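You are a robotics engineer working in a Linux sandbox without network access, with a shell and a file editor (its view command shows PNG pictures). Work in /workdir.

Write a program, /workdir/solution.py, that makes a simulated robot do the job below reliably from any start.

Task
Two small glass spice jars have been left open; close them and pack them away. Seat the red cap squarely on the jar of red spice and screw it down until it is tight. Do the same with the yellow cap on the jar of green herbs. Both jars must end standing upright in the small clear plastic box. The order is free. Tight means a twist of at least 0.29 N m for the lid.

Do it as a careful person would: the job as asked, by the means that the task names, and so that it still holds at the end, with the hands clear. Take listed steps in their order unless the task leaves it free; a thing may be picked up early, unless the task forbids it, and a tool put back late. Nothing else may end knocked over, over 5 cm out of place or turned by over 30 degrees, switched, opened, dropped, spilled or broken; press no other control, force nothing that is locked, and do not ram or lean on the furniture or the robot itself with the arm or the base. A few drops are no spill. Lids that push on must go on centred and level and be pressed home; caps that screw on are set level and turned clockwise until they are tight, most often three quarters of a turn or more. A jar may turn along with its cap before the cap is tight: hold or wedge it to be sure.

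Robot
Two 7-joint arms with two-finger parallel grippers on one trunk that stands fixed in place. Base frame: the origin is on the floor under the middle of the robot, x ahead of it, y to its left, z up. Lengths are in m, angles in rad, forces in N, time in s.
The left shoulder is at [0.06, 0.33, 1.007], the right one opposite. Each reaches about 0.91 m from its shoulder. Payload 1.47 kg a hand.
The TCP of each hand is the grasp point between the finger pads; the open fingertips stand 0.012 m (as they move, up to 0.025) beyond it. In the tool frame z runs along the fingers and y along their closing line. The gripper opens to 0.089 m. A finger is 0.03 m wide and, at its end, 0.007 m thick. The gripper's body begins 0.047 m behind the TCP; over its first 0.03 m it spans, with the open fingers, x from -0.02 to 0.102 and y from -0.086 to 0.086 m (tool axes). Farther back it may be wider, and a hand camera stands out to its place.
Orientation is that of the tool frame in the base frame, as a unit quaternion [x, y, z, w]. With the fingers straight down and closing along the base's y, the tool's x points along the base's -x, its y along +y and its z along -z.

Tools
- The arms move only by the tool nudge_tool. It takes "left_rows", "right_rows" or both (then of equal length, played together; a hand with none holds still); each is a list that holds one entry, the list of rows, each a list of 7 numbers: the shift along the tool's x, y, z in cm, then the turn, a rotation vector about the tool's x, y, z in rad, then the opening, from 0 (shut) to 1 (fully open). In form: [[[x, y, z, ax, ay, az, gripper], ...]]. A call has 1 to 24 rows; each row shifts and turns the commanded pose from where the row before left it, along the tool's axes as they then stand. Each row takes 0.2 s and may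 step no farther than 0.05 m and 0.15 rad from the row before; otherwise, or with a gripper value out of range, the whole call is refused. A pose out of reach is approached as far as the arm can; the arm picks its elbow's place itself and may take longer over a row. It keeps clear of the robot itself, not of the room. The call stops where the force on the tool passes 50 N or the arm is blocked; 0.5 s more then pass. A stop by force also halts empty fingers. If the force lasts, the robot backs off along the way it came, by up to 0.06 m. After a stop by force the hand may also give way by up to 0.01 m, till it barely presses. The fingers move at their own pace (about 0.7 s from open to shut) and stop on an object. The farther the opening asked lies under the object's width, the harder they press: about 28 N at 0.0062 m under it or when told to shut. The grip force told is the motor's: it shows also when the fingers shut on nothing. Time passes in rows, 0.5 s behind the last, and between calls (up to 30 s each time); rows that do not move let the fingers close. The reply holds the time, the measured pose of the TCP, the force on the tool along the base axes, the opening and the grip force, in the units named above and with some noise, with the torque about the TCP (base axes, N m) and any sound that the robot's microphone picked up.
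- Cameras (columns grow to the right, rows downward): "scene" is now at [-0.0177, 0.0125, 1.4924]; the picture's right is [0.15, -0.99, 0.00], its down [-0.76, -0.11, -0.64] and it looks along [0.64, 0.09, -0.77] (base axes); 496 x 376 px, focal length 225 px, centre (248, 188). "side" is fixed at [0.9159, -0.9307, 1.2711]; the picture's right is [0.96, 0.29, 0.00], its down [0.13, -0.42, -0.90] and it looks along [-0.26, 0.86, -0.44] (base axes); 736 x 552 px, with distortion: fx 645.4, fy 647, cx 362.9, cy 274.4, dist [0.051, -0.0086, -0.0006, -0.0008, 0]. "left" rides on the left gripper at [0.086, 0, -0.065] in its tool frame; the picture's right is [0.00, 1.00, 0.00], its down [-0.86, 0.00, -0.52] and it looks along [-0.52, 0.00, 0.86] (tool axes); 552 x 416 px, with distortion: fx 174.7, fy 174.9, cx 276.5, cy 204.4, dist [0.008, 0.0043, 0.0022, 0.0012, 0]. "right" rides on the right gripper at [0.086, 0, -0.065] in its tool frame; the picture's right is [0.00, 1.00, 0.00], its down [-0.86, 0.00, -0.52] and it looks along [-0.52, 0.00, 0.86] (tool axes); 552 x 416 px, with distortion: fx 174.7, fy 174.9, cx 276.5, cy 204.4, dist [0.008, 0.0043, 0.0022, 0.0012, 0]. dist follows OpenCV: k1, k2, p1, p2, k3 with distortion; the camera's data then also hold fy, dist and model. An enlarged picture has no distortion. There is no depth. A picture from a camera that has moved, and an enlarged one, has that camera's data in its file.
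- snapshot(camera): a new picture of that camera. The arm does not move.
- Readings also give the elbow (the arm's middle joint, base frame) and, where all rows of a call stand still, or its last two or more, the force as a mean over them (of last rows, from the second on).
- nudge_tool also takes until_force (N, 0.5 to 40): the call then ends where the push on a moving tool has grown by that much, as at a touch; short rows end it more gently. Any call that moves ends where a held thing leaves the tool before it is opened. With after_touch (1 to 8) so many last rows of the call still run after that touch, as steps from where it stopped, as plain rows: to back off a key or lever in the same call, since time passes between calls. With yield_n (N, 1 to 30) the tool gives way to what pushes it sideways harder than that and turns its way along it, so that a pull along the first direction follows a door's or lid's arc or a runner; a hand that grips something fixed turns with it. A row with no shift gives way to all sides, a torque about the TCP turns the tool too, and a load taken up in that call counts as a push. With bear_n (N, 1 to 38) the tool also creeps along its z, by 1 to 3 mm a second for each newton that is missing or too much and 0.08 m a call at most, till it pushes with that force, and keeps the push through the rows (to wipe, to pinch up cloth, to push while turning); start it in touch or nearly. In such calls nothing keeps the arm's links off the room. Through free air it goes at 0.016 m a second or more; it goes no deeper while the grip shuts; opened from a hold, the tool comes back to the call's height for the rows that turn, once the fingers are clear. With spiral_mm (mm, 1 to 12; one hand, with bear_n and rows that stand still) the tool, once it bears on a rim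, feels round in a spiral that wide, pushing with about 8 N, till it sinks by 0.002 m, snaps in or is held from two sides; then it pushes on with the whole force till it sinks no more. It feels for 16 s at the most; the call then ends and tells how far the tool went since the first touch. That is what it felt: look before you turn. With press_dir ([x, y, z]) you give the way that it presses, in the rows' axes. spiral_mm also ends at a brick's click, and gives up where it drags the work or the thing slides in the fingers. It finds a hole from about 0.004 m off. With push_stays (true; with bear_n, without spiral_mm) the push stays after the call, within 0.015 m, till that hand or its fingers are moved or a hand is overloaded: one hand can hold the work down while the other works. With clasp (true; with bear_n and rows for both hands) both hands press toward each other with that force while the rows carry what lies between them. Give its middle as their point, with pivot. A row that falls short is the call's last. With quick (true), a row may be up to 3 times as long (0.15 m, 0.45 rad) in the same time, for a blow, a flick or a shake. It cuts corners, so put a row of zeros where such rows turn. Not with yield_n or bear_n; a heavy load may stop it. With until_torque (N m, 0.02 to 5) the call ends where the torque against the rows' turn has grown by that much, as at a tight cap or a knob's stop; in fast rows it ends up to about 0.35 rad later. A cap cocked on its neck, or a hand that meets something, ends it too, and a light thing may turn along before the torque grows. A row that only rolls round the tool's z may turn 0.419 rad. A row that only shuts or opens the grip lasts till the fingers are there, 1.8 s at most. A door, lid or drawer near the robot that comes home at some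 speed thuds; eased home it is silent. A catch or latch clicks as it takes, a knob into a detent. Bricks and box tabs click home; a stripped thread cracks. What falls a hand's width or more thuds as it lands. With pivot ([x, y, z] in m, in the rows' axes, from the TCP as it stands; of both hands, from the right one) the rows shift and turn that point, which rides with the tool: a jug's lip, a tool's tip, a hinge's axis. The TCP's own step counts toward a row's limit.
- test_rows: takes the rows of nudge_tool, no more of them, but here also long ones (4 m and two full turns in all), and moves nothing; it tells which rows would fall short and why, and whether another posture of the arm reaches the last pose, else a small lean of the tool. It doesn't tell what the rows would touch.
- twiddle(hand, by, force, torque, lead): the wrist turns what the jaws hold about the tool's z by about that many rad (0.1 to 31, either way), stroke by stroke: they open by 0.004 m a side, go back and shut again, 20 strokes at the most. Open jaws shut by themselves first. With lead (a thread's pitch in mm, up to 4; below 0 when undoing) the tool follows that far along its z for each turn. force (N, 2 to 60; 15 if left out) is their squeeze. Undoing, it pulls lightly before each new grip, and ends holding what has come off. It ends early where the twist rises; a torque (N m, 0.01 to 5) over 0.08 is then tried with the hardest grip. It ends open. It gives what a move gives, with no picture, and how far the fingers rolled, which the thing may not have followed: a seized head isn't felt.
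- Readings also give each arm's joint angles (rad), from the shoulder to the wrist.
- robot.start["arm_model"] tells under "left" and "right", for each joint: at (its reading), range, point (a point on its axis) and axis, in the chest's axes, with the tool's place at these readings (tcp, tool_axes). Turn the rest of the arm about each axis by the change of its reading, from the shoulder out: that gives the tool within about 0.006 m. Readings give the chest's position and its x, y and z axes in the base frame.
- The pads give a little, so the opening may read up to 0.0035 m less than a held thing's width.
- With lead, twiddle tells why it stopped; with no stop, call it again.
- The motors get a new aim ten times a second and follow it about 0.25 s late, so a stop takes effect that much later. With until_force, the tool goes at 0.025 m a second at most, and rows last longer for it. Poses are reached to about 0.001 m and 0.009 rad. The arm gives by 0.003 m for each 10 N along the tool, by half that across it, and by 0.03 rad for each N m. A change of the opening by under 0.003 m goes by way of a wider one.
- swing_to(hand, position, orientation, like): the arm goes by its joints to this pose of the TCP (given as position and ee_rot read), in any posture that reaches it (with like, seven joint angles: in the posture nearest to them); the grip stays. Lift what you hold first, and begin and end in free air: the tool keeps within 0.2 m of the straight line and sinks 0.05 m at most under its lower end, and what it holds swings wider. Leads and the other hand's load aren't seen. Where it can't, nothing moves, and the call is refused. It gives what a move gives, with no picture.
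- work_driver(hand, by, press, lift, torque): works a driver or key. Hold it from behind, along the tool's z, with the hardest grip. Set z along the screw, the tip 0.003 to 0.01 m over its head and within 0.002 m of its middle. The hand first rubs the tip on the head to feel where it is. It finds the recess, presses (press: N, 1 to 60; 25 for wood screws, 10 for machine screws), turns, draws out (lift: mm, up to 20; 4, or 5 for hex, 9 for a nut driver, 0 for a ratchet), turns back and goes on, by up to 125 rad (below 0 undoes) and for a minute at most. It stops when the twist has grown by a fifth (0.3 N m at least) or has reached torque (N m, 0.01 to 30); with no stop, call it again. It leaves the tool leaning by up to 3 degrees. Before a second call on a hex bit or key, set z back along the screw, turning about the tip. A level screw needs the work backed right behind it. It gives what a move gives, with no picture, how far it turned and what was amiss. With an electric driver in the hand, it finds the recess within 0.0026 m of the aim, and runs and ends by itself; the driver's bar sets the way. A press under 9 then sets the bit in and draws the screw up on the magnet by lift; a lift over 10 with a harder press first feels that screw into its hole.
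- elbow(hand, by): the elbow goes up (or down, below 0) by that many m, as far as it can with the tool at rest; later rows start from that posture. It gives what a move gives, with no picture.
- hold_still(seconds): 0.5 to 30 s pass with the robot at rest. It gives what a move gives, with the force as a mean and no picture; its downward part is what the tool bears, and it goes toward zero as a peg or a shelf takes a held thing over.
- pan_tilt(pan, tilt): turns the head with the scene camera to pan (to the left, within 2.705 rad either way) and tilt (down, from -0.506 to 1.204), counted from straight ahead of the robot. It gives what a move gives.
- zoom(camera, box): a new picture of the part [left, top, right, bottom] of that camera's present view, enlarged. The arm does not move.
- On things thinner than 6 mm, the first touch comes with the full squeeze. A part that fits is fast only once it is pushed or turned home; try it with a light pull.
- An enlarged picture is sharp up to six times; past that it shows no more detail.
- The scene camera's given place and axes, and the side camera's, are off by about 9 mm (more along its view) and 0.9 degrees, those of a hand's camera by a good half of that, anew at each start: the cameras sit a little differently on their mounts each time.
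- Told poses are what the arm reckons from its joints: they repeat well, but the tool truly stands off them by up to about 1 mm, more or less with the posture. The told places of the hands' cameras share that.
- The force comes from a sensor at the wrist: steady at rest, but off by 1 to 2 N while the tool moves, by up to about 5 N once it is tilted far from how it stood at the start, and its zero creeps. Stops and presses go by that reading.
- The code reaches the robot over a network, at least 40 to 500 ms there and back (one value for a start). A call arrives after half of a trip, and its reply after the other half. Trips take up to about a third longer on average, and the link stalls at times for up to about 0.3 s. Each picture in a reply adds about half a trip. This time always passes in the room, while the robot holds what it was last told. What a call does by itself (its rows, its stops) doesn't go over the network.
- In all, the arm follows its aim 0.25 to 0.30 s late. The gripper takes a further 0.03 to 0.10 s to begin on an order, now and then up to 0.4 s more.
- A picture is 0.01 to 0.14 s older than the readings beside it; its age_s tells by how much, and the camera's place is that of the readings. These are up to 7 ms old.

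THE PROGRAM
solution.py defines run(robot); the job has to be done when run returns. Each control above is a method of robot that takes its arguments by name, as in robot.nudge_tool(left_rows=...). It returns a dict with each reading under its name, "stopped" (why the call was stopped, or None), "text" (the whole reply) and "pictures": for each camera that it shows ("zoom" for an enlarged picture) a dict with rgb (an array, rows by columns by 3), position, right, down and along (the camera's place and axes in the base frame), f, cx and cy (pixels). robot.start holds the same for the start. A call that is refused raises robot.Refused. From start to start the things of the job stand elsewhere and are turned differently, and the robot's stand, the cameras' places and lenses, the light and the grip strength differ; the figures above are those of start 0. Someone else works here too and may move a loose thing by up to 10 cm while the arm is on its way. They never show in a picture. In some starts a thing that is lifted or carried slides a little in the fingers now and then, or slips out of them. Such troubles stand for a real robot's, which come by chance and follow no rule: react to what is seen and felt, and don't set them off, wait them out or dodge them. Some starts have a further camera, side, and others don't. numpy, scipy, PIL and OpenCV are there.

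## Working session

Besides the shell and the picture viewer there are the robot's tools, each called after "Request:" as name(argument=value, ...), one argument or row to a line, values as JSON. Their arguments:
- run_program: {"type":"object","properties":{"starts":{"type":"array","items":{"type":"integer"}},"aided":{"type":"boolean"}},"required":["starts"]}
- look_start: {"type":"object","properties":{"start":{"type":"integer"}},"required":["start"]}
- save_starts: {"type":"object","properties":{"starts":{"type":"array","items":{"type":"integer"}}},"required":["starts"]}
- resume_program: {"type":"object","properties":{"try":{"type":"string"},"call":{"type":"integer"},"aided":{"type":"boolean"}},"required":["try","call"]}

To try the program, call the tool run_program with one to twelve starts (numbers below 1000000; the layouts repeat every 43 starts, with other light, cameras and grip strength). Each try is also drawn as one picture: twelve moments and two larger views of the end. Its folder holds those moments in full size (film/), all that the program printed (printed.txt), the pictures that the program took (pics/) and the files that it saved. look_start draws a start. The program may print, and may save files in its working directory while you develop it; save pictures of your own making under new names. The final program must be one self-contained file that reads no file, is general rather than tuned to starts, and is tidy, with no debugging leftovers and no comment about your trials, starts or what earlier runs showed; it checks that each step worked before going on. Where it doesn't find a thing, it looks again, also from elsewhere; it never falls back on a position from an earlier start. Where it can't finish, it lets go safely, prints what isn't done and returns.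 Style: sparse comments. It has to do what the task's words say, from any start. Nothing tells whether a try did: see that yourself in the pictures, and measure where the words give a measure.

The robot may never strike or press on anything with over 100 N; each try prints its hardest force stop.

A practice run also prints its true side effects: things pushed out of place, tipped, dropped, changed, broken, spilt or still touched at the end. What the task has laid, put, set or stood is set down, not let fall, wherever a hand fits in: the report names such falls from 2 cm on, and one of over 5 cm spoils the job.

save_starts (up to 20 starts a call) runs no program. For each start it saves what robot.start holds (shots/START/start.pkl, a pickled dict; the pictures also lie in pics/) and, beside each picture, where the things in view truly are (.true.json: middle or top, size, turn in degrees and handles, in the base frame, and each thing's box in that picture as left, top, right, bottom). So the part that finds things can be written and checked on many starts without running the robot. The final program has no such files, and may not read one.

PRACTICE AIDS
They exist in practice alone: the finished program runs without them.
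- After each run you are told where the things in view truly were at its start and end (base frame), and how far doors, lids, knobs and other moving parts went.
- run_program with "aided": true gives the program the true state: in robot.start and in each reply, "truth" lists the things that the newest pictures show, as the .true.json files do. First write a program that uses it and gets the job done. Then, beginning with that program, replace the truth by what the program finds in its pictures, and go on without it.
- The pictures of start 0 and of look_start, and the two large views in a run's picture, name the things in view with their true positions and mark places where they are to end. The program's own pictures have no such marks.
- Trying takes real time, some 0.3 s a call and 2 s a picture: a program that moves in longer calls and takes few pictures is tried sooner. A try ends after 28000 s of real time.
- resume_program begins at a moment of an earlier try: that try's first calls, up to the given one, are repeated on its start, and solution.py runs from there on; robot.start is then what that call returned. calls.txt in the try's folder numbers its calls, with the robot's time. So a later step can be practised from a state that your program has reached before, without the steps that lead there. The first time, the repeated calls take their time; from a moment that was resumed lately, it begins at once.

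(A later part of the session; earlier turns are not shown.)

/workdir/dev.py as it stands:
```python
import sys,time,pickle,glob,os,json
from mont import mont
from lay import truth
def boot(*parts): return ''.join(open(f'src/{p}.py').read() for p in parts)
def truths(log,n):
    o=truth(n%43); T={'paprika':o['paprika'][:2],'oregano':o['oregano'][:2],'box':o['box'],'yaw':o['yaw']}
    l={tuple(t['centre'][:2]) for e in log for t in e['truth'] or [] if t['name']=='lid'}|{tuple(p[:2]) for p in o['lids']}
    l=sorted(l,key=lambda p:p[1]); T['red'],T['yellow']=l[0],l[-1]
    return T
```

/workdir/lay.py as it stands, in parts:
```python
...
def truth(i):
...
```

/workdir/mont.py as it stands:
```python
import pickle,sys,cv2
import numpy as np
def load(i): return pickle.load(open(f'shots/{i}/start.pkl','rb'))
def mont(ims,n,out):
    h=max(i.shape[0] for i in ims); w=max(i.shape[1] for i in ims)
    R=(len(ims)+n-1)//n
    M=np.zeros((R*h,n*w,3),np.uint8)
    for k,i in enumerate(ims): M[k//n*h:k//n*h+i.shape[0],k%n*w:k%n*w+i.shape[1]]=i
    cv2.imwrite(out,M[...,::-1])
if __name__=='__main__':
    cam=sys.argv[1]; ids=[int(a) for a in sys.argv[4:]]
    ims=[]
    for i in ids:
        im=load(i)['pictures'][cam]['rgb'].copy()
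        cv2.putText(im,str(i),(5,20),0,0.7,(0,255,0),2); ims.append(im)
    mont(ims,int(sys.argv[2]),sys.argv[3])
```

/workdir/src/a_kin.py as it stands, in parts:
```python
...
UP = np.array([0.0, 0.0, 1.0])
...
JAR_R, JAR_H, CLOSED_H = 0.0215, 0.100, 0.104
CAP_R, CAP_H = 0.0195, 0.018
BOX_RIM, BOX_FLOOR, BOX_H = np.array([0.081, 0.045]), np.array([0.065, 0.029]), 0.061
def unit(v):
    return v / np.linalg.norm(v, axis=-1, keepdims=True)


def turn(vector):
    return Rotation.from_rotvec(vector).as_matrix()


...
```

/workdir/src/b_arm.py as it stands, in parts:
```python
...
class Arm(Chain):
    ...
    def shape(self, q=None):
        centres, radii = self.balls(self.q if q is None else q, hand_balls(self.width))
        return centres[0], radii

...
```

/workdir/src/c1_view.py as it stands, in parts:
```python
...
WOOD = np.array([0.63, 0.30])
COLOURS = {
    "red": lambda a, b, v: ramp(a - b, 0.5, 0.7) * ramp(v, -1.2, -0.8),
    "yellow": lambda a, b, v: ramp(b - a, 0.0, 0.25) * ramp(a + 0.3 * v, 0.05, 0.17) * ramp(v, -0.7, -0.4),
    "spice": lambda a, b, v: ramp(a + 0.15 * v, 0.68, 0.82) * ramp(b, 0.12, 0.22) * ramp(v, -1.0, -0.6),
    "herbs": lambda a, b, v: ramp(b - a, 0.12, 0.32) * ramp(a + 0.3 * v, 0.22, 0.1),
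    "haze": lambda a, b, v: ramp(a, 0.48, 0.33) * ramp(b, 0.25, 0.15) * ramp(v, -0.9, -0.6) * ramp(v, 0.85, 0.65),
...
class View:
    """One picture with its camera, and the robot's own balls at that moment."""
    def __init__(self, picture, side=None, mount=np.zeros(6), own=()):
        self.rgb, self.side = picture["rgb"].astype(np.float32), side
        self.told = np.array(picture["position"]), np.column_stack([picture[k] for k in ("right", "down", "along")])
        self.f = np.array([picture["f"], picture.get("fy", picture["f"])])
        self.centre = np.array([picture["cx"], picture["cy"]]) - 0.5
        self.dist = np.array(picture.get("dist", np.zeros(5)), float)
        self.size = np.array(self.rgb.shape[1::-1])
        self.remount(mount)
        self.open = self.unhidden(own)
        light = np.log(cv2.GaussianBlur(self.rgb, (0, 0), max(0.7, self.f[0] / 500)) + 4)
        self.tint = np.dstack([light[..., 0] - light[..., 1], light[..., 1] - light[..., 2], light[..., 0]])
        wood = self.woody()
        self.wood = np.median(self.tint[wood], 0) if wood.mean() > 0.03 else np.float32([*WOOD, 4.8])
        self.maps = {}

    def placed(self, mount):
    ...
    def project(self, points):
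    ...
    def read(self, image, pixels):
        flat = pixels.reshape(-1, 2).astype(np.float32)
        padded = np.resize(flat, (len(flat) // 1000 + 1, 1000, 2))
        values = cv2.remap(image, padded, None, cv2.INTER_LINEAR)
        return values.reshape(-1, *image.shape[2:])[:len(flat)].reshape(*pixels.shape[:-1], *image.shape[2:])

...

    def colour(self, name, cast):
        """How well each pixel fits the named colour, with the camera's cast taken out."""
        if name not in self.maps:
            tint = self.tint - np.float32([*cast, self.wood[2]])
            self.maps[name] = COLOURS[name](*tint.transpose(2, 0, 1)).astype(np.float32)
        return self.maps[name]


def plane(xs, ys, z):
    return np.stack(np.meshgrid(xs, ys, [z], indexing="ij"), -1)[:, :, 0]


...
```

View /workdir/v/a.png

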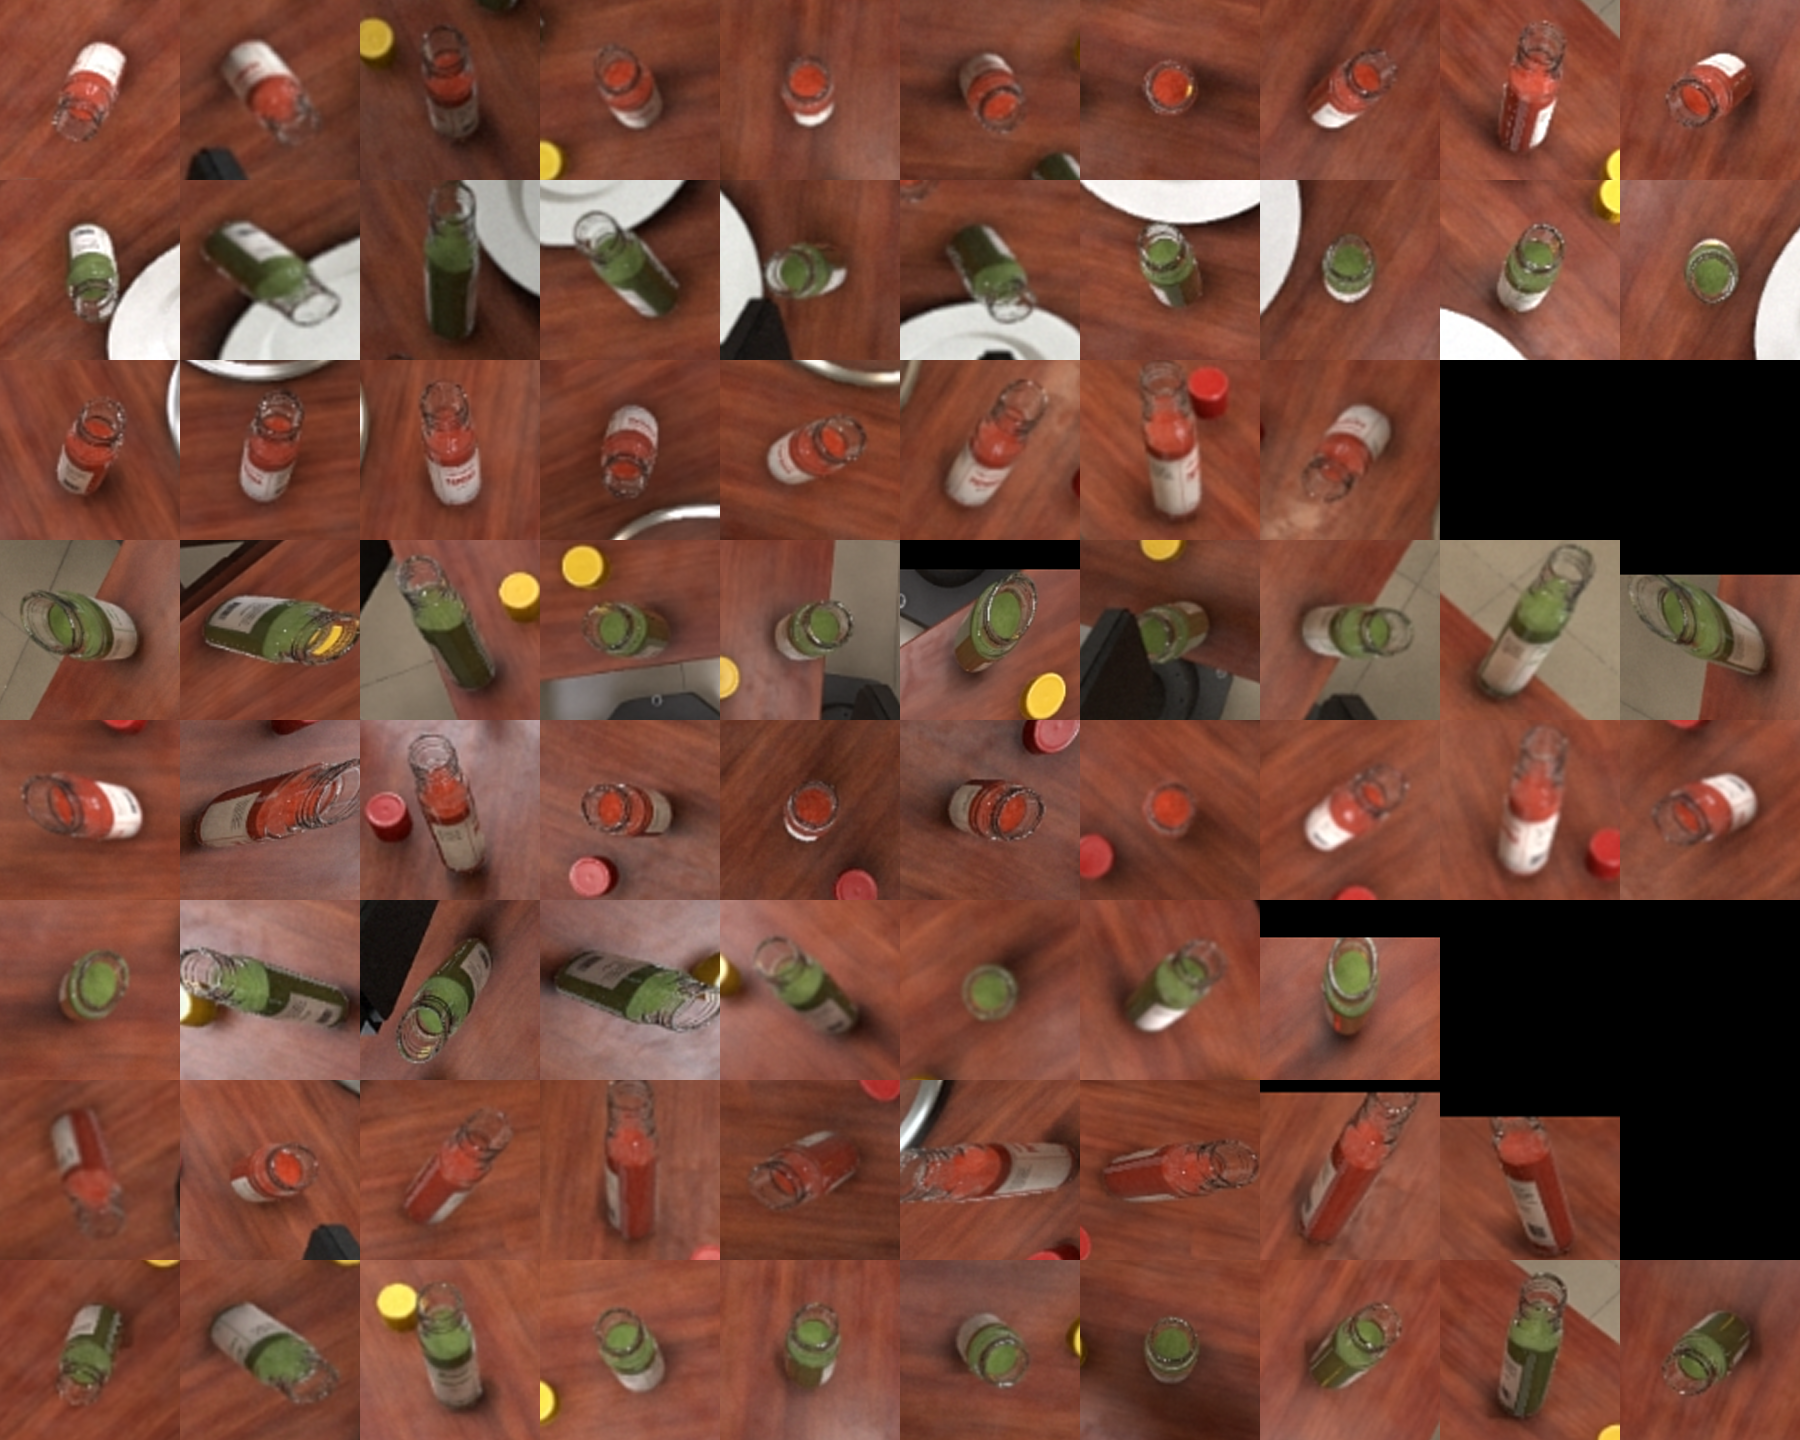

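```bash
cd /workdir && cat > src/c2_find.py <<'EOF'


def ring(radius, z, half=(0, 0)):
    """A circle, or a rectangle with corners rounded by the radius."""
    angles = (np.arange(32) + 0.5) * np.pi / 16
    around = np.column_stack([np.cos(angles), np.sin(angles)])
    return np.column_stack([radius * around + np.sign(around) * half, np.full(32, z)])


def drum(radius, low, high):
    return np.vstack([ring(radius, low), ring(radius, high)])


class Part:
    """A convex solid with the colours along its outline, and spots that show its own colour."""

    def __init__(self, corners, colours, spots):
        self.corners, self.colours, self.spots = corners, colours, spots

    def outline(self, view, p, R):
        """Points of the solid on its outline in the view, and the pixel step per metre outward."""
        world = self.corners @ R.T + p
        pixels = view.project(world)
        hull = cv2.convexHull(pixels.astype(np.float32), returnPoints=False)[:, 0]
        hull = np.append(hull, hull[0])
        sides = np.diff(pixels[hull], axis=0)
        arc = np.append(0, np.cumsum(np.linalg.norm(sides, axis=1) + 1e-9))
        along = (np.arange(64) + 0.5) / 64 * arc[-1]
        points = np.column_stack([np.interp(along, arc, c) for c in self.corners[hull].T])
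        outward = unit(sides[np.searchsorted(arc, along) - 1] @ [[0, -1], [1, 0]] + 1e-12)
        depth = np.maximum((points @ R.T + p - view.eye) @ view.axes[:, 2], 0.02)
        return points, outward * view.f[0] / depth[:, None]

    def filled(self, view, P, R):
        pixels = view.project(self.spots @ R.swapaxes(1, 2) + P[:, None])
        seen = view.read(view.open, pixels)
        return (seen * view.read(view.colour(self.colours[0]), pixels)).mean(1), seen.mean(1)

    def edged(self, view, P, R, blur):
        middle = len(P) // 2
        points, outward = self.outline(view, P[middle], R[middle])
        pixels = view.project(points @ R.swapaxes(1, 2) + P[:, None])
        step = outward * np.maximum(blur, 1.1 / np.linalg.norm(outward, axis=1))[:, None]
        seen = view.read(view.open, pixels - step) * view.read(view.open, pixels + step)
        inside = view.read(view.colour(*self.colours), pixels - step)
        change = np.linalg.norm((view.read(view.tint, pixels - step) - view.read(view.tint, pixels + step)) * [1, 1, 0.5], axis=2)
        return (seen * inside * change / (change + 0.2)).mean(1), seen.mean(1)


def cap_part(colour, low=0.0):
    return Part(drum(CAP_R, low, low + CAP_H), [colour], np.vstack([ring(0.012, low + CAP_H)[::4], [0, 0, low + CAP_H / 2]]))


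def jar_part(colour):
    return Part(drum(JAR_R - 0.001, 0.002, 0.067), [colour, "label"], np.vstack([ring(0.01, 0.066)[::4], [0, 0, 0.066]]))


def box_part():
    rim, floor = ring(0.02, BOX_H, BOX_RIM - 0.02), ring(0.015, 0.0, BOX_FLOOR - 0.013)
    return Part(np.vstack([rim, floor]), ["haze"], (0.7 * rim + 0.3 * floor)[::2] * [0.92, 0.86, 1])


def lattice(*spans):
    return np.stack(np.meshgrid(*spans, indexing="ij"), -1).reshape(-1, len(spans))


def agreement(views, P, measure):
    """Mean of a measure over the views that show the places, near views counting more."""
    total, weight = np.zeros(len(P)), np.full(len(P), 0.15)
    for view in views:
        value, seen = measure(view)
        near = np.clip(0.35 / np.linalg.norm(P - view.eye, axis=1), 0, 1.5) ** 2
        total, weight = total + near * value, weight + near * seen
    return total / weight


def settle(parts, views, poses, x, spread, finest=0.0003):
    """Refine the numbers x of a pose on ever finer lattices; gives them and how well the parts fit."""
    x, spread = np.array(x, float), np.array(spread, float)
    steps = lattice(*[np.linspace(-1, 1, 7 if len(x) < 3 else 5)] * len(x))
    shrink = 0.4 if len(x) < 3 else 0.55
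    while True:
        P, R = poses(x + steps * spread)
        fit = np.mean([agreement(views, P, lambda view: part.edged(view, P, R, np.clip(0.6 * spread[0], 0.001, 0.008)))
                       for part in parts], 0)
        x = x + steps[fit.argmax()] * spread
        if spread[0] < 2 * finest:
            break
        spread = spread * shrink
    P, R = poses(x[None])
    edges = [agreement(views, P, lambda view: part.edged(view, P, R, 0.003))[0] for part in parts]
    fills = [agreement(views, P, lambda view: part.filled(view, P, R))[0] for part in parts]
    return x, float(np.sqrt(np.min(edges) * np.min(fills))), edges, fills
EOF
python3 - <<'EOF'
import re
s=open('/workdir/src/c1_view.py').read()
old=s[s.index('    def colour(self, name, cast):'):s.index('def plane(')]
new='''    def colour(self, *names):
        """How well each pixel fits one of the named colours, with the camera's cast taken out."""
        if names not in self.maps:
            tint = (self.tint - np.float32([*self.cast, self.wood[2]])).transpose(2, 0, 1)
            self.maps[names] = np.max([COLOURS[name](*tint) for name in names], 0).astype(np.float32)
        return self.maps[names]


'''
s=s.replace(old,new).replace("        self.maps = {}\n","        self.cast, self.maps = self.wood[:2] - WOOD, {}\n")
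open('/workdir/src/c1_view.py','w').write(s)
EOF
cat > t10.py <<'EOF'
from dev import *
exec(boot('a_kin','b_arm','c1_view','c2_find'))
np.set_printoptions(precision=2,suppress=True,linewidth=200)
C=pickle.load(open('cache.pkl','rb'))
parts=dict(red=cap_part('red'),yellow=cap_part('yellow'),paprika=jar_part('spice'),oregano=jar_part('herbs'),box=box_part())
for n,(log,m,l,T) in C.items():
    V=[View(e['pic'],e['side'],m[e['side']],e['shapes']) for e in log]
    for s in ('left','right'):
        c=np.median([v.cast for v in V if v.side==s],0)
        for v in V:
            if v.side==s: v.cast=c
    def poses(X):
        return np.column_stack([X[:,:2],np.full(len(X),l)]), turn(X[:,2:]*UP) if X.shape[1]>2 else np.tile(np.eye(3),(len(X),1,1))
    out=f'{n} ';t=time.time()
    for name,part in parts.items():
        if name=='box':
            X=lattice(np.arange(0.1,1.1,0.015),np.arange(-1.1,0.7,0.015),np.arange(0,np.pi,np.pi/6)); sp=[0.015,0.015,0.3]
        else:
            X=lattice(np.arange(0.1,1.0,0.007),np.arange(-1.0,0.7,0.007)); sp=[0.012,0.012]
        P,R=poses(X)
        f=agreement(V,P,lambda v:part.filled(v,P,R))
        if name=='box':
            tb=Part(None,['table'],ring(0.05,0,BOX_RIM-0.02)[::2]); f=f*agreement(V,P,lambda v:tb.filled(v,P,R))
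        res=[]
        for k in range(5):
            i=f.argmax(); 
            if f[i]<0.05: break
            x,sc,e,fl=settle([part],V,poses,X[i],sp); res.append((sc,x,e[0],fl[0],k))
            f[np.linalg.norm(X[:,:2]-X[i,:2],axis=1)<0.035]=0
        res.sort(key=lambda r:-r[0])
        err=(res[0][1][:2]-T[name])*1000
        out+=f'| {name[:3]} {np.round(err,1)} {res[0][0]:.2f}({res[0][2]:.2f},{res[0][3]:.2f},{res[0][4]}) '+(f'{res[1][0]:.2f} ' if len(res)>1 else '')
        if name=='box': out+=f'yaw {(np.degrees(res[0][1][2])-T["yaw"]+90)%180-90:.1f}'
    print(out,round(time.time()-t,1))
EOF
python3 t10.py
```

```text
0 | red [-1.9  2.5] 0.78(0.63,0.97,0) 0.50 | yel [1.1 2.1] 0.84(0.73,0.98,0) 0.39 | pap [-2.8  1.2] 0.44(0.30,0.65,0) 0.22 | ore [0.6 2.8] 0.64(0.46,0.89,0) 0.35 | box [-6.4  3.2] 0.63(0.48,0.82,0) 0.63 yaw -0.5 5.9
1 | red [1.3 1.3] 0.60(0.51,0.70,3) 0.55 | yel [0.1 1. ] 0.84(0.73,0.97,0) 0.36 | pap [440.9  70. ] 0.31(0.13,0.70,0) 0.30 | ore [0.7 1. ] 0.61(0.44,0.84,0) 0.05 | box [2.4 3.1] 0.75(0.59,0.95,0) 0.39 yaw -0.4 5.0
12 | red [ 1.2 -1.6] 0.80(0.66,0.97,0) 0.44 | yel [ 0.8 -0.6] 0.84(0.72,0.98,0) 0.39 | pap [-3.2 -3.7] 0.54(0.36,0.80,0) 0.38 | ore [-0.4 -1.8] 0.65(0.46,0.92,0) 0.59 | box [-0.4 -2.3] 0.78(0.64,0.95,0) 0.60 yaw -0.1 6.4
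13 | red [-1.1 -0.8] 0.67(0.56,0.80,0) 0.43 | yel [-0.9 -0.5] 0.82(0.69,0.98,0) 0.44 | pap [-1.3 -0.2] 0.46(0.34,0.61,2) 0.24 | ore [-1.8 -0.1] 0.60(0.44,0.81,0) 0.51 | box [ 38.8 875.5] 0.41(0.19,0.92,1) 0.40 yaw -56.4 5.4
20 | red [ 485.  -460.1] 0.49(0.33,0.72,3) 0.48 | yel [-0.1  1.2] 0.84(0.72,0.97,0) 0.39 | pap [-3.   1.5] 0.40(0.24,0.66,1) 0.27 | ore [-2.7 -0.1] 0.62(0.42,0.93,0) 0.43 | box [-1.5  2.7] 0.68(0.49,0.95,0) 0.39 yaw -1.2 5.0
25 | red [-0.5  0.8] 0.74(0.61,0.91,1) 0.57 | yel [-0.3 -0.2] 0.69(0.60,0.81,0) 0.43 | pap [332.9 -31.1] 0.35(0.15,0.83,1) 0.32 | ore [-2.4  2.9] 0.56(0.33,0.94,0) 0.24 | box [-0.5  1.5] 0.72(0.58,0.90,0) 0.66 yaw 0.0 6.2
27 | red [ 0.  -0.8] 0.69(0.58,0.83,3) 0.63 | yel [ 0.6 -1. ] 0.78(0.71,0.85,0) 0.11 | pap [-4.1 -4.3] 0.43(0.26,0.70,0) 0.28 | ore [-2.5 -0.7] 0.61(0.42,0.90,0) 0.07 | box [-2.1 -0.5] 0.76(0.60,0.96,0) 0.44 yaw -0.7 6.8
3 | red [-2.  -1.1] 0.69(0.55,0.86,0) 0.44 | yel [ 0.5 -0.4] 0.83(0.71,0.97,0) 0.48 | pap [-2.2 -3.1] 0.45(0.27,0.75,0) 0.21 | ore [ 0.3 -0.7] 0.62(0.42,0.90,0) 0.62 | box [-1.8 -2.1] 0.62(0.41,0.94,0) 0.62 yaw -3.5 5.5
33 | red [-0.1 -1.2] 0.75(0.59,0.95,0) 0.39 | yel [0.6 0.2] 0.83(0.70,0.98,0) 0.45 | pap [ 0.6 -3.2] 0.44(0.24,0.81,0) 0.24 | ore [-1.5 -2.2] 0.60(0.41,0.89,0) 0.46 | box [-0.6 -0.8] 0.71(0.55,0.91,0) 0.41 yaw 0.4 5.9
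39 | red [-0.6 -0.4] 0.63(0.51,0.78,0) 0.41 | yel [-0.4  0.5] 0.84(0.72,0.98,0) 0.38 | pap [-2.2 -2.3] 0.38(0.27,0.53,0) 0.16 | ore [ 0.4 -3.3] 0.62(0.43,0.91,0) 0.54 | box [-1.4 -0.5] 0.73(0.58,0.92,0) 0.45 yaw 0.7 5.1
```

```bash
cd /workdir && cat > t10.py <<'EOF'
from dev import *
exec(boot('a_kin','b_arm','c1_view','c2_find'))
np.set_printoptions(precision=2,suppress=True,linewidth=200)
C=pickle.load(open('cache.pkl','rb'))
parts=dict(red=cap_part('red'),yellow=cap_part('yellow'),paprika=jar_part('spice'),oregano=jar_part('herbs'),box=box_part())
def alone(part,v,P,R):
    pts,o=part.outline(v,P[0],R[0]); px=v.project(pts@R[0].T+P[0])+o*0.009
    s=v.read(v.open,px); return np.array([(s*(1-v.read(v.colour(part.colours[0]),px))).mean()]),np.array([s.mean()])
ims=[]
for n,(log,m,l,T) in C.items():
    V=[View(e['pic'],e['side'],m[e['side']],e['shapes']) for e in log]
    for s in ('left','right'):
        c=np.median([v.cast for v in V if v.side==s],0)
        for v in V:
            if v.side==s: v.cast=c
    def poses(X):
        return np.column_stack([X[:,:2],np.full(len(X),l)]), turn(X[:,2:]*UP) if X.shape[1]>2 else np.tile(np.eye(3),(len(X),1,1))
    for name,part in parts.items():
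        if name=='box':
            X=lattice(np.arange(0.1,1.1,0.015),np.arange(-1.1,0.7,0.015),np.arange(0,np.pi,np.pi/6)); sp=[0.015,0.015,0.3]
            tb=Part(None,['table'],ring(0.05,0,BOX_RIM-0.02)[::2])
        else:
            X=lattice(np.arange(0.1,1.0,0.007),np.arange(-1.0,0.7,0.007)); sp=[0.012,0.012]
            tb=Part(None,['table'],ring(0.04,0)[::4])
        P,R=poses(X)
        f=agreement(V,P,lambda v:part.filled(v,P,R))
        f=f*agreement(V,P,lambda v:tb.filled(v,P,R))
        res=[]
        for k in range(5):
            i=f.argmax(); 
            if f[i]<0.03: break
            x,sc,e,fl=settle([part],V,poses,X[i],sp); p,r=poses(x[None])
            al=agreement(V,p,lambda v:alone(part,v,p,r))[0]; ft=agreement(V,p,lambda v:tb.filled(v,p,r))[0]
            res.append((np.linalg.norm(x[:2]-T[name]),e[0],fl[0],al,ft,k,x))
            f[np.linalg.norm(X[:,:2]-X[i,:2],axis=1)<0.035]=0
        res.sort(key=lambda r:-np.prod(r[1:5]))
        good=[r for r in res if r[0]<0.02][:1]; bad=[r for r in res if r[0]>=0.02][:1]
        print(name,n,*[f'{r[0]*1000:4.0f} {np.prod(r[1:5])**.5:.2f} {np.array(r[1:5])} {r[5]} |' for r in good+bad])
EOF
python3 t10.py | sort
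```

```text
box 0    7 0.48 [0.48 0.82 0.81 0.7 ] 0 |   50 0.23 [0.23 0.67 0.61 0.56] 1 |
box 1    4 0.63 [0.59 0.95 0.94 0.75] 0 |  891 0.18 [0.16 0.8  0.41 0.66] 4 |
box 12    2 0.66 [0.64 0.95 0.95 0.76] 0 |  838 0.19 [0.22 0.86 0.38 0.5 ] 2 |
box 13  535 0.17 [0.16 0.88 0.41 0.51] 3 |
box 20    3 0.56 [0.49 0.95 0.91 0.74] 0 |  902 0.20 [0.21 0.64 0.56 0.55] 4 |
box 25    2 0.63 [0.58 0.9  0.94 0.81] 0 |  635 0.18 [0.21 0.75 0.42 0.5 ] 4 |
box 27    2 0.63 [0.6  0.96 0.93 0.74] 0 |  609 0.23 [0.21 0.73 0.55 0.66] 1 |
box 3    3 0.45 [0.41 0.94 0.9  0.58] 0 |  876 0.18 [0.2  0.91 0.29 0.58] 1 |
box 33    1 0.59 [0.55 0.91 0.91 0.77] 0 |  645 0.18 [0.16 0.82 0.46 0.51] 3 |
box 39    1 0.54 [0.58 0.92 0.88 0.62] 0 | 1018 0.16 [0.22 0.92 0.22 0.54] 4 |
oregano 0    3 0.57 [0.46 0.89 0.98 0.81] 0 |  563 0.03 [0.03 0.06 0.9  0.74] 4 |
oregano 1    1 0.49 [0.44 0.84 0.98 0.66] 0 |  427 0.04 [0.05 0.05 0.92 0.67] 2 |
oregano 12    2 0.45 [0.46 0.92 0.98 0.48] 0 |  640 0.05 [0.05 0.1  0.91 0.6 ] 3 |
oregano 13    2 0.43 [0.44 0.81 0.98 0.54] 0 |  583 0.02 [0.04 0.01 0.92 0.68] 2 |
oregano 20    3 0.46 [0.42 0.93 0.97 0.57] 0 |   25 0.25 [0.2  0.52 0.85 0.66] 1 |
oregano 25    4 0.48 [0.33 0.94 0.98 0.75] 0 |  501 0.06 [0.12 0.08 0.96 0.34] 1 |
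oregano 27    3 0.51 [0.42 0.9  0.97 0.71] 0 |  147 0.08 [0.05 0.19 0.96 0.74] 2 |
oregano 3    1 0.54 [0.42 0.9  0.98 0.77] 0 |  366 0.05 [0.05 0.1  0.94 0.49] 1 |
oregano 33    3 0.52 [0.41 0.89 0.98 0.76] 0 |   22 0.22 [0.17 0.46 0.87 0.69] 3 |
oregano 39    3 0.43 [0.43 0.91 0.98 0.49] 0 |   50 0.11 [0.06 0.28 0.88 0.78] 3 |
paprika 0    3 0.42 [0.3  0.65 0.97 0.93] 0 |  354 0.18 [0.14 0.42 0.76 0.69] 2 |
paprika 1  458 0.19 [0.14 0.64 0.51 0.77] 2 |
paprika 12    5 0.38 [0.36 0.8  0.85 0.6 ] 0 |   27 0.20 [0.17 0.4  0.68 0.87] 2 |
paprika 13    1 0.42 [0.34 0.61 0.95 0.9 ] 0 |  444 0.16 [0.13 0.35 0.72 0.78] 3 |
paprika 20  472 0.16 [0.09 0.66 0.6  0.75] 2 |
paprika 25  334 0.24 [0.15 0.83 0.6  0.79] 3 |
paprika 27  510 0.19 [0.11 0.62 0.74 0.68] 1 |
paprika 3    4 0.39 [0.27 0.75 0.97 0.77] 0 |  437 0.17 [0.11 0.45 0.72 0.82] 3 |
paprika 33    3 0.40 [0.24 0.81 0.95 0.89] 0 |  458 0.17 [0.13 0.45 0.61 0.83] 1 |
paprika 39    3 0.33 [0.27 0.53 0.92 0.79] 0 |  460 0.13 [0.09 0.26 0.83 0.89] 2 |
red 0    3 0.75 [0.63 0.97 0.97 0.95] 0 |  335 0.32 [0.32 0.78 0.58 0.69] 1 |
red 1    2 0.52 [0.51 0.7  0.97 0.77] 1 |  341 0.32 [0.29 0.8  0.6  0.72] 0 |
red 12    2 0.76 [0.66 0.97 0.97 0.92] 0 |  341 0.28 [0.29 0.68 0.62 0.65] 1 |
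red 13    1 0.64 [0.56 0.8  0.97 0.94] 0 |  338 0.28 [0.28 0.65 0.62 0.7 ] 2 |
red 20    3 0.53 [0.53 0.7  0.97 0.77] 1 |  332 0.29 [0.25 0.71 0.63 0.74] 0 |
red 25    1 0.71 [0.61 0.91 0.98 0.94] 0 |  340 0.28 [0.25 0.7  0.61 0.73] 2 |
red 27    1 0.62 [0.58 0.83 0.98 0.81] 0 |  348 0.26 [0.25 0.6  0.67 0.68] 1 |
red 3    2 0.64 [0.55 0.86 0.97 0.88] 0 |  333 0.29 [0.28 0.7  0.61 0.7 ] 1 |
red 33    1 0.71 [0.59 0.95 0.97 0.91] 0 |  342 0.25 [0.28 0.55 0.63 0.67] 4 |
red 39    1 0.57 [0.51 0.78 0.96 0.86] 0 |  338 0.27 [0.27 0.62 0.64 0.67] 1 |
yellow 0    2 0.82 [0.73 0.98 0.98 0.96] 0 |  635 0.09 [0.09 0.36 0.7  0.39] 2 |
yellow 1    1 0.79 [0.73 0.97 0.97 0.9 ] 0 |  634 0.10 [0.08 0.41 0.62 0.48] 1 |
yellow 12    1 0.74 [0.72 0.98 0.98 0.81] 0 |  640 0.09 [0.08 0.44 0.69 0.32] 1 |
yellow 13    1 0.71 [0.69 0.98 0.98 0.76] 0 |  634 0.09 [0.07 0.41 0.68 0.41] 1 |
yellow 20    1 0.80 [0.72 0.97 0.97 0.93] 0 |  635 0.11 [0.08 0.41 0.66 0.53] 4 |
yellow 25    0 0.54 [0.6  0.81 0.96 0.64] 0 |  627 0.09 [0.07 0.37 0.73 0.46] 1 |
yellow 27    1 0.67 [0.71 0.85 0.96 0.78] 0 |  948 0.03 [0.02 0.11 0.87 0.42] 3 |
yellow 3    1 0.71 [0.71 0.97 0.98 0.75] 0 |  635 0.10 [0.1  0.44 0.69 0.35] 1 |
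yellow 33    1 0.71 [0.7  0.98 0.98 0.75] 0 |  639 0.09 [0.08 0.41 0.68 0.37] 1 |
yellow 39    1 0.78 [0.72 0.98 0.98 0.88] 0 |  635 0.11 [0.09 0.43 0.71 0.43] 2 |
```

```bash
cd /workdir && python3 - <<'EOF'
from lay import truth
import numpy as np
for i in range(43):
    o=truth(i)
    if len(o['lids'])<2: o['lids']=truth(52)['lids']
    r,y=o['lids']
    d=lambda p:f"({p[0]:.2f},{p[1]:5.2f}) L{np.hypot(p[0]-.06,p[1]-.33):.2f} R{np.hypot(p[0]-.06,p[1]+.33):.2f}"
    print(f'{i:2d} P',d(o['paprika']),'r',d(r),'| O',d(o['oregano']),'y',d(y),'| B',d(o['box']))
EOF
```

```text
 0 P (0.53, 0.08) L0.53 R0.62 r (0.64,-0.11) L0.73 R0.62 | O (0.52, 0.21) L0.48 R0.71 y (0.43, 0.12) L0.43 R0.58 | B (0.92,-0.35) L1.09 R0.86
 1 P (0.30,-0.41) L0.78 R0.25 r (0.33,-0.48) L0.85 R0.31 | O (0.37,-0.34) L0.74 R0.31 y (0.34,-0.17) L0.57 R0.32 | B (0.34,-0.70) L1.07 R0.47
 2 P (0.31,-0.32) L0.70 R0.25 r (0.38,-0.48) L0.87 R0.35 | O (0.43,-0.28) L0.72 R0.38 y (0.39,-0.17) L0.60 R0.37 | B (0.44,-0.82) L1.21 R0.62
 3 P (0.67,-0.03) L0.70 R0.68 r (0.61,-0.07) L0.68 R0.61 | O (0.62, 0.05) L0.63 R0.68 y (0.40, 0.16) L0.38 R0.59 | B (0.76,-0.21) L0.88 R0.71
 4 P (0.64,-0.03) L0.68 R0.65 r (0.64,-0.11) L0.73 R0.63 | O (0.51,-0.03) L0.58 R0.54 y (0.43, 0.12) L0.43 R0.58 | B (0.87,-0.27) L1.01 R0.81
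 5 P (0.35,-0.34) L0.73 R0.30 r (0.38,-0.48) L0.87 R0.35 | O (0.37,-0.24) L0.65 R0.33 y (0.39,-0.17) L0.60 R0.37 | B (0.45,-0.75) L1.15 R0.57
 6 P (0.53,-0.00) L0.58 R0.58 r (0.61,-0.07) L0.68 R0.61 | O (0.46, 0.12) L0.45 R0.60 y (0.40, 0.16) L0.38 R0.59 | B (0.73,-0.15) L0.82 R0.69
 7 P (0.62, 0.04) L0.63 R0.67 r (0.61,-0.07) L0.68 R0.61 | O (0.46, 0.05) L0.49 R0.55 y (0.40, 0.16) L0.38 R0.59 | B (0.78,-0.22) L0.91 R0.73
 8 P (0.57,-0.09) L0.66 R0.56 r (0.64,-0.11) L0.73 R0.63 | O (0.51,-0.03) L0.58 R0.54 y (0.43, 0.12) L0.43 R0.58 | B (0.80,-0.29) L0.97 R0.74
 9 P (0.56, 0.03) L0.58 R0.62 r (0.71,-0.11) L0.79 R0.69 | O (0.56, 0.18) L0.53 R0.72 y (0.50, 0.12) L0.49 R0.63 | B (0.89,-0.31) L1.05 R0.83
10 P (0.61, 0.10) L0.60 R0.70 r (0.68,-0.07) L0.74 R0.67 | O (0.51, 0.10) L0.50 R0.62 y (0.47, 0.16) L0.44 R0.63 | B (0.81,-0.24) L0.94 R0.75
11 P (0.62, 0.01) L0.65 R0.66 r (0.64,-0.11) L0.73 R0.63 | O (0.54,-0.04) L0.60 R0.55 y (0.43, 0.12) L0.43 R0.58 | B (0.82,-0.29) L0.98 R0.76
12 P (0.49, 0.03) L0.52 R0.55 r (0.64,-0.04) L0.69 R0.65 | O (0.37, 0.15) L0.36 R0.57 y (0.43, 0.19) L0.40 R0.64 | B (0.82,-0.13) L0.89 R0.79
13 P (0.63, 0.05) L0.64 R0.68 r (0.61,-0.07) L0.68 R0.61 | O (0.38, 0.07) L0.41 R0.51 y (0.40, 0.16) L0.38 R0.59 | B (0.71,-0.20) L0.84 R0.66
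14 P (0.52,-0.08) L0.62 R0.52 r (0.61,-0.07) L0.68 R0.61 | O (0.56, 0.06) L0.56 R0.63 y (0.40, 0.16) L0.38 R0.59 | B (0.76,-0.23) L0.90 R0.71
15 P (0.72,-0.08) L0.78 R0.70 r (0.68,-0.14) L0.78 R0.65 | O (0.52,-0.01) L0.57 R0.57 y (0.47, 0.09) L0.48 R0.58 | B (0.88,-0.30) L1.03 R0.82
16 P (0.56, 0.04) L0.58 R0.62 r (0.61,-0.14) L0.72 R0.58 | O (0.39, 0.17) L0.36 R0.60 y (0.40, 0.09) L0.42 R0.53 | B (0.81,-0.33) L1.00 R0.75
17 P (0.71,-0.00) L0.73 R0.72 r (0.64,-0.04) L0.69 R0.65 | O (0.51, 0.04) L0.53 R0.58 y (0.43, 0.19) L0.40 R0.64 | B (0.84,-0.23) L0.96 R0.79
18 P (0.39,-0.37) L0.77 R0.33 r (0.33,-0.48) L0.85 R0.31 | O (0.27,-0.26) L0.63 R0.22 y (0.34,-0.17) L0.57 R0.32 | B (0.38,-0.75) L1.13 R0.53
19 P (0.65, 0.03) L0.66 R0.69 r (0.64,-0.11) L0.73 R0.63 | O (0.46, 0.04) L0.50 R0.54 y (0.43, 0.12) L0.43 R0.58 | B (0.79,-0.27) L0.94 R0.73
20 P (0.29,-0.37) L0.74 R0.23 r (0.33,-0.48) L0.85 R0.31 | O (0.28,-0.30) L0.67 R0.22 y (0.34,-0.17) L0.57 R0.32 | B (0.37,-0.78) L1.15 R0.55
21 P (0.53,-0.04) L0.60 R0.55 r (0.64,-0.11) L0.73 R0.63 | O (0.49, 0.06) L0.51 R0.58 y (0.43, 0.12) L0.43 R0.58 | B (0.90,-0.28) L1.04 R0.84
22 P (0.38,-0.39) L0.79 R0.33 r (0.38,-0.58) L0.96 R0.41 | O (0.43,-0.16) L0.61 R0.41 y (0.39,-0.27) L0.68 R0.34 | B (0.42,-0.82) L1.21 R0.61
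23 P (0.64,-0.19) L0.77 R0.59 r (0.64,-0.11) L0.73 R0.62 | O (0.58, 0.06) L0.59 R0.65 y (0.43, 0.12) L0.43 R0.58 | B (0.79,-0.28) L0.95 R0.73
24 P (0.56, 0.09) L0.56 R0.65 r (0.61,-0.07) L0.68 R0.61 | O (0.46, 0.10) L0.46 R0.59 y (0.40, 0.16) L0.38 R0.59 | B (0.82,-0.21) L0.93 R0.77
25 P (0.35,-0.06) L0.49 R0.40 r (0.71,-0.11) L0.79 R0.69 | O (0.34, 0.17) L0.32 R0.57 y (0.50, 0.12) L0.49 R0.63 | B (0.30,-0.36) L0.73 R0.24
26 P (0.51, 0.01) L0.55 R0.56 r (0.61,-0.07) L0.68 R0.61 | O (0.35, 0.11) L0.36 R0.53 y (0.40, 0.16) L0.38 R0.59 | B (0.84,-0.21) L0.95 R0.79
27 P (0.47,-0.07) L0.57 R0.48 r (0.53, 0.02) L0.56 R0.59 | O (0.53, 0.18) L0.49 R0.70 y (0.54, 0.33) L0.48 R0.82 | B (0.61,-0.32) L0.85 R0.55
28 P (0.60, 0.10) L0.59 R0.69 r (0.64,-0.04) L0.69 R0.65 | O (0.57, 0.18) L0.53 R0.72 y (0.43, 0.19) L0.40 R0.64 | B (0.83,-0.21) L0.94 R0.78
29 P (0.61,-0.02) L0.66 R0.63 r (0.64,-0.18) L0.77 R0.60 | O (0.49,-0.01) L0.55 R0.54 y (0.43, 0.05) L0.46 R0.53 | B (0.75,-0.28) L0.92 R0.69
30 P (0.54,-0.08) L0.63 R0.54 r (0.64,-0.11) L0.73 R0.63 | O (0.46, 0.03) L0.50 R0.54 y (0.43, 0.12) L0.43 R0.58 | B (0.84,-0.22) L0.95 R0.78
31 P (0.52,-0.03) L0.58 R0.55 r (0.64,-0.11) L0.73 R0.63 | O (0.55, 0.07) L0.55 R0.63 y (0.43, 0.12) L0.43 R0.58 | B (0.79,-0.26) L0.94 R0.74
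32 P (0.57,-0.04) L0.63 R0.59 r (0.68,-0.14) L0.78 R0.65 | O (0.42, 0.04) L0.46 R0.52 y (0.47, 0.09) L0.48 R0.58 | B (0.83,-0.28) L0.99 R0.78
33 P (0.73,-0.09) L0.79 R0.71 r (0.64,-0.11) L0.73 R0.63 | O (0.51, 0.06) L0.53 R0.60 y (0.43, 0.12) L0.43 R0.58 | B (0.94,-0.28) L1.07 R0.88
34 P (0.59,-0.00) L0.63 R0.63 r (0.64,-0.11) L0.73 R0.63 | O (0.50, 0.04) L0.53 R0.57 y (0.43, 0.12) L0.43 R0.58 | B (0.74,-0.21) L0.87 R0.69
35 P (0.62, 0.04) L0.63 R0.67 r (0.68,-0.07) L0.74 R0.67 | O (0.54, 0.19) L0.50 R0.71 y (0.47, 0.16) L0.44 R0.63 | B (0.89,-0.29) L1.04 R0.83
36 P (0.74,-0.06) L0.78 R0.73 r (0.68,-0.14) L0.78 R0.65 | O (0.57,-0.10) L0.66 R0.56 y (0.47, 0.09) L0.48 R0.58 | B (0.81,-0.31) L0.99 R0.76
37 P (0.55,-0.07) L0.63 R0.55 r (0.64,-0.11) L0.73 R0.63 | O (0.57, 0.08) L0.57 R0.66 y (0.43, 0.12) L0.43 R0.58 | B (0.80,-0.29) L0.97 R0.74
38 P (0.53, 0.05) L0.54 R0.60 r (0.64,-0.04) L0.69 R0.65 | O (0.55, 0.13) L0.53 R0.67 y (0.43, 0.19) L0.40 R0.64 | B (0.86,-0.23) L0.97 R0.80
39 P (0.62,-0.08) L0.70 R0.61 r (0.68,-0.14) L0.78 R0.65 | O (0.55,-0.11) L0.66 R0.54 y (0.47, 0.09) L0.48 R0.58 | B (0.91,-0.36) L1.09 R0.85
40 P (0.56, 0.05) L0.58 R0.63 r (0.61,-0.07) L0.68 R0.61 | O (0.45, 0.24) L0.40 R0.69 y (0.40, 0.16) L0.38 R0.59 | B (0.72,-0.18) L0.84 R0.68
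41 P (0.59,-0.02) L0.63 R0.61 r (0.61,-0.14) L0.72 R0.58 | O (0.40, 0.01) L0.47 R0.48 y (0.40, 0.09) L0.42 R0.53 | B (0.77,-0.28) L0.93 R0.71
42 P (0.56,-0.08) L0.64 R0.56 r (0.61,-0.14) L0.72 R0.58 | O (0.42, 0.15) L0.40 R0.60 y (0.40, 0.09) L0.42 R0.53 | B (0.80,-0.37) L1.02 R0.74
```

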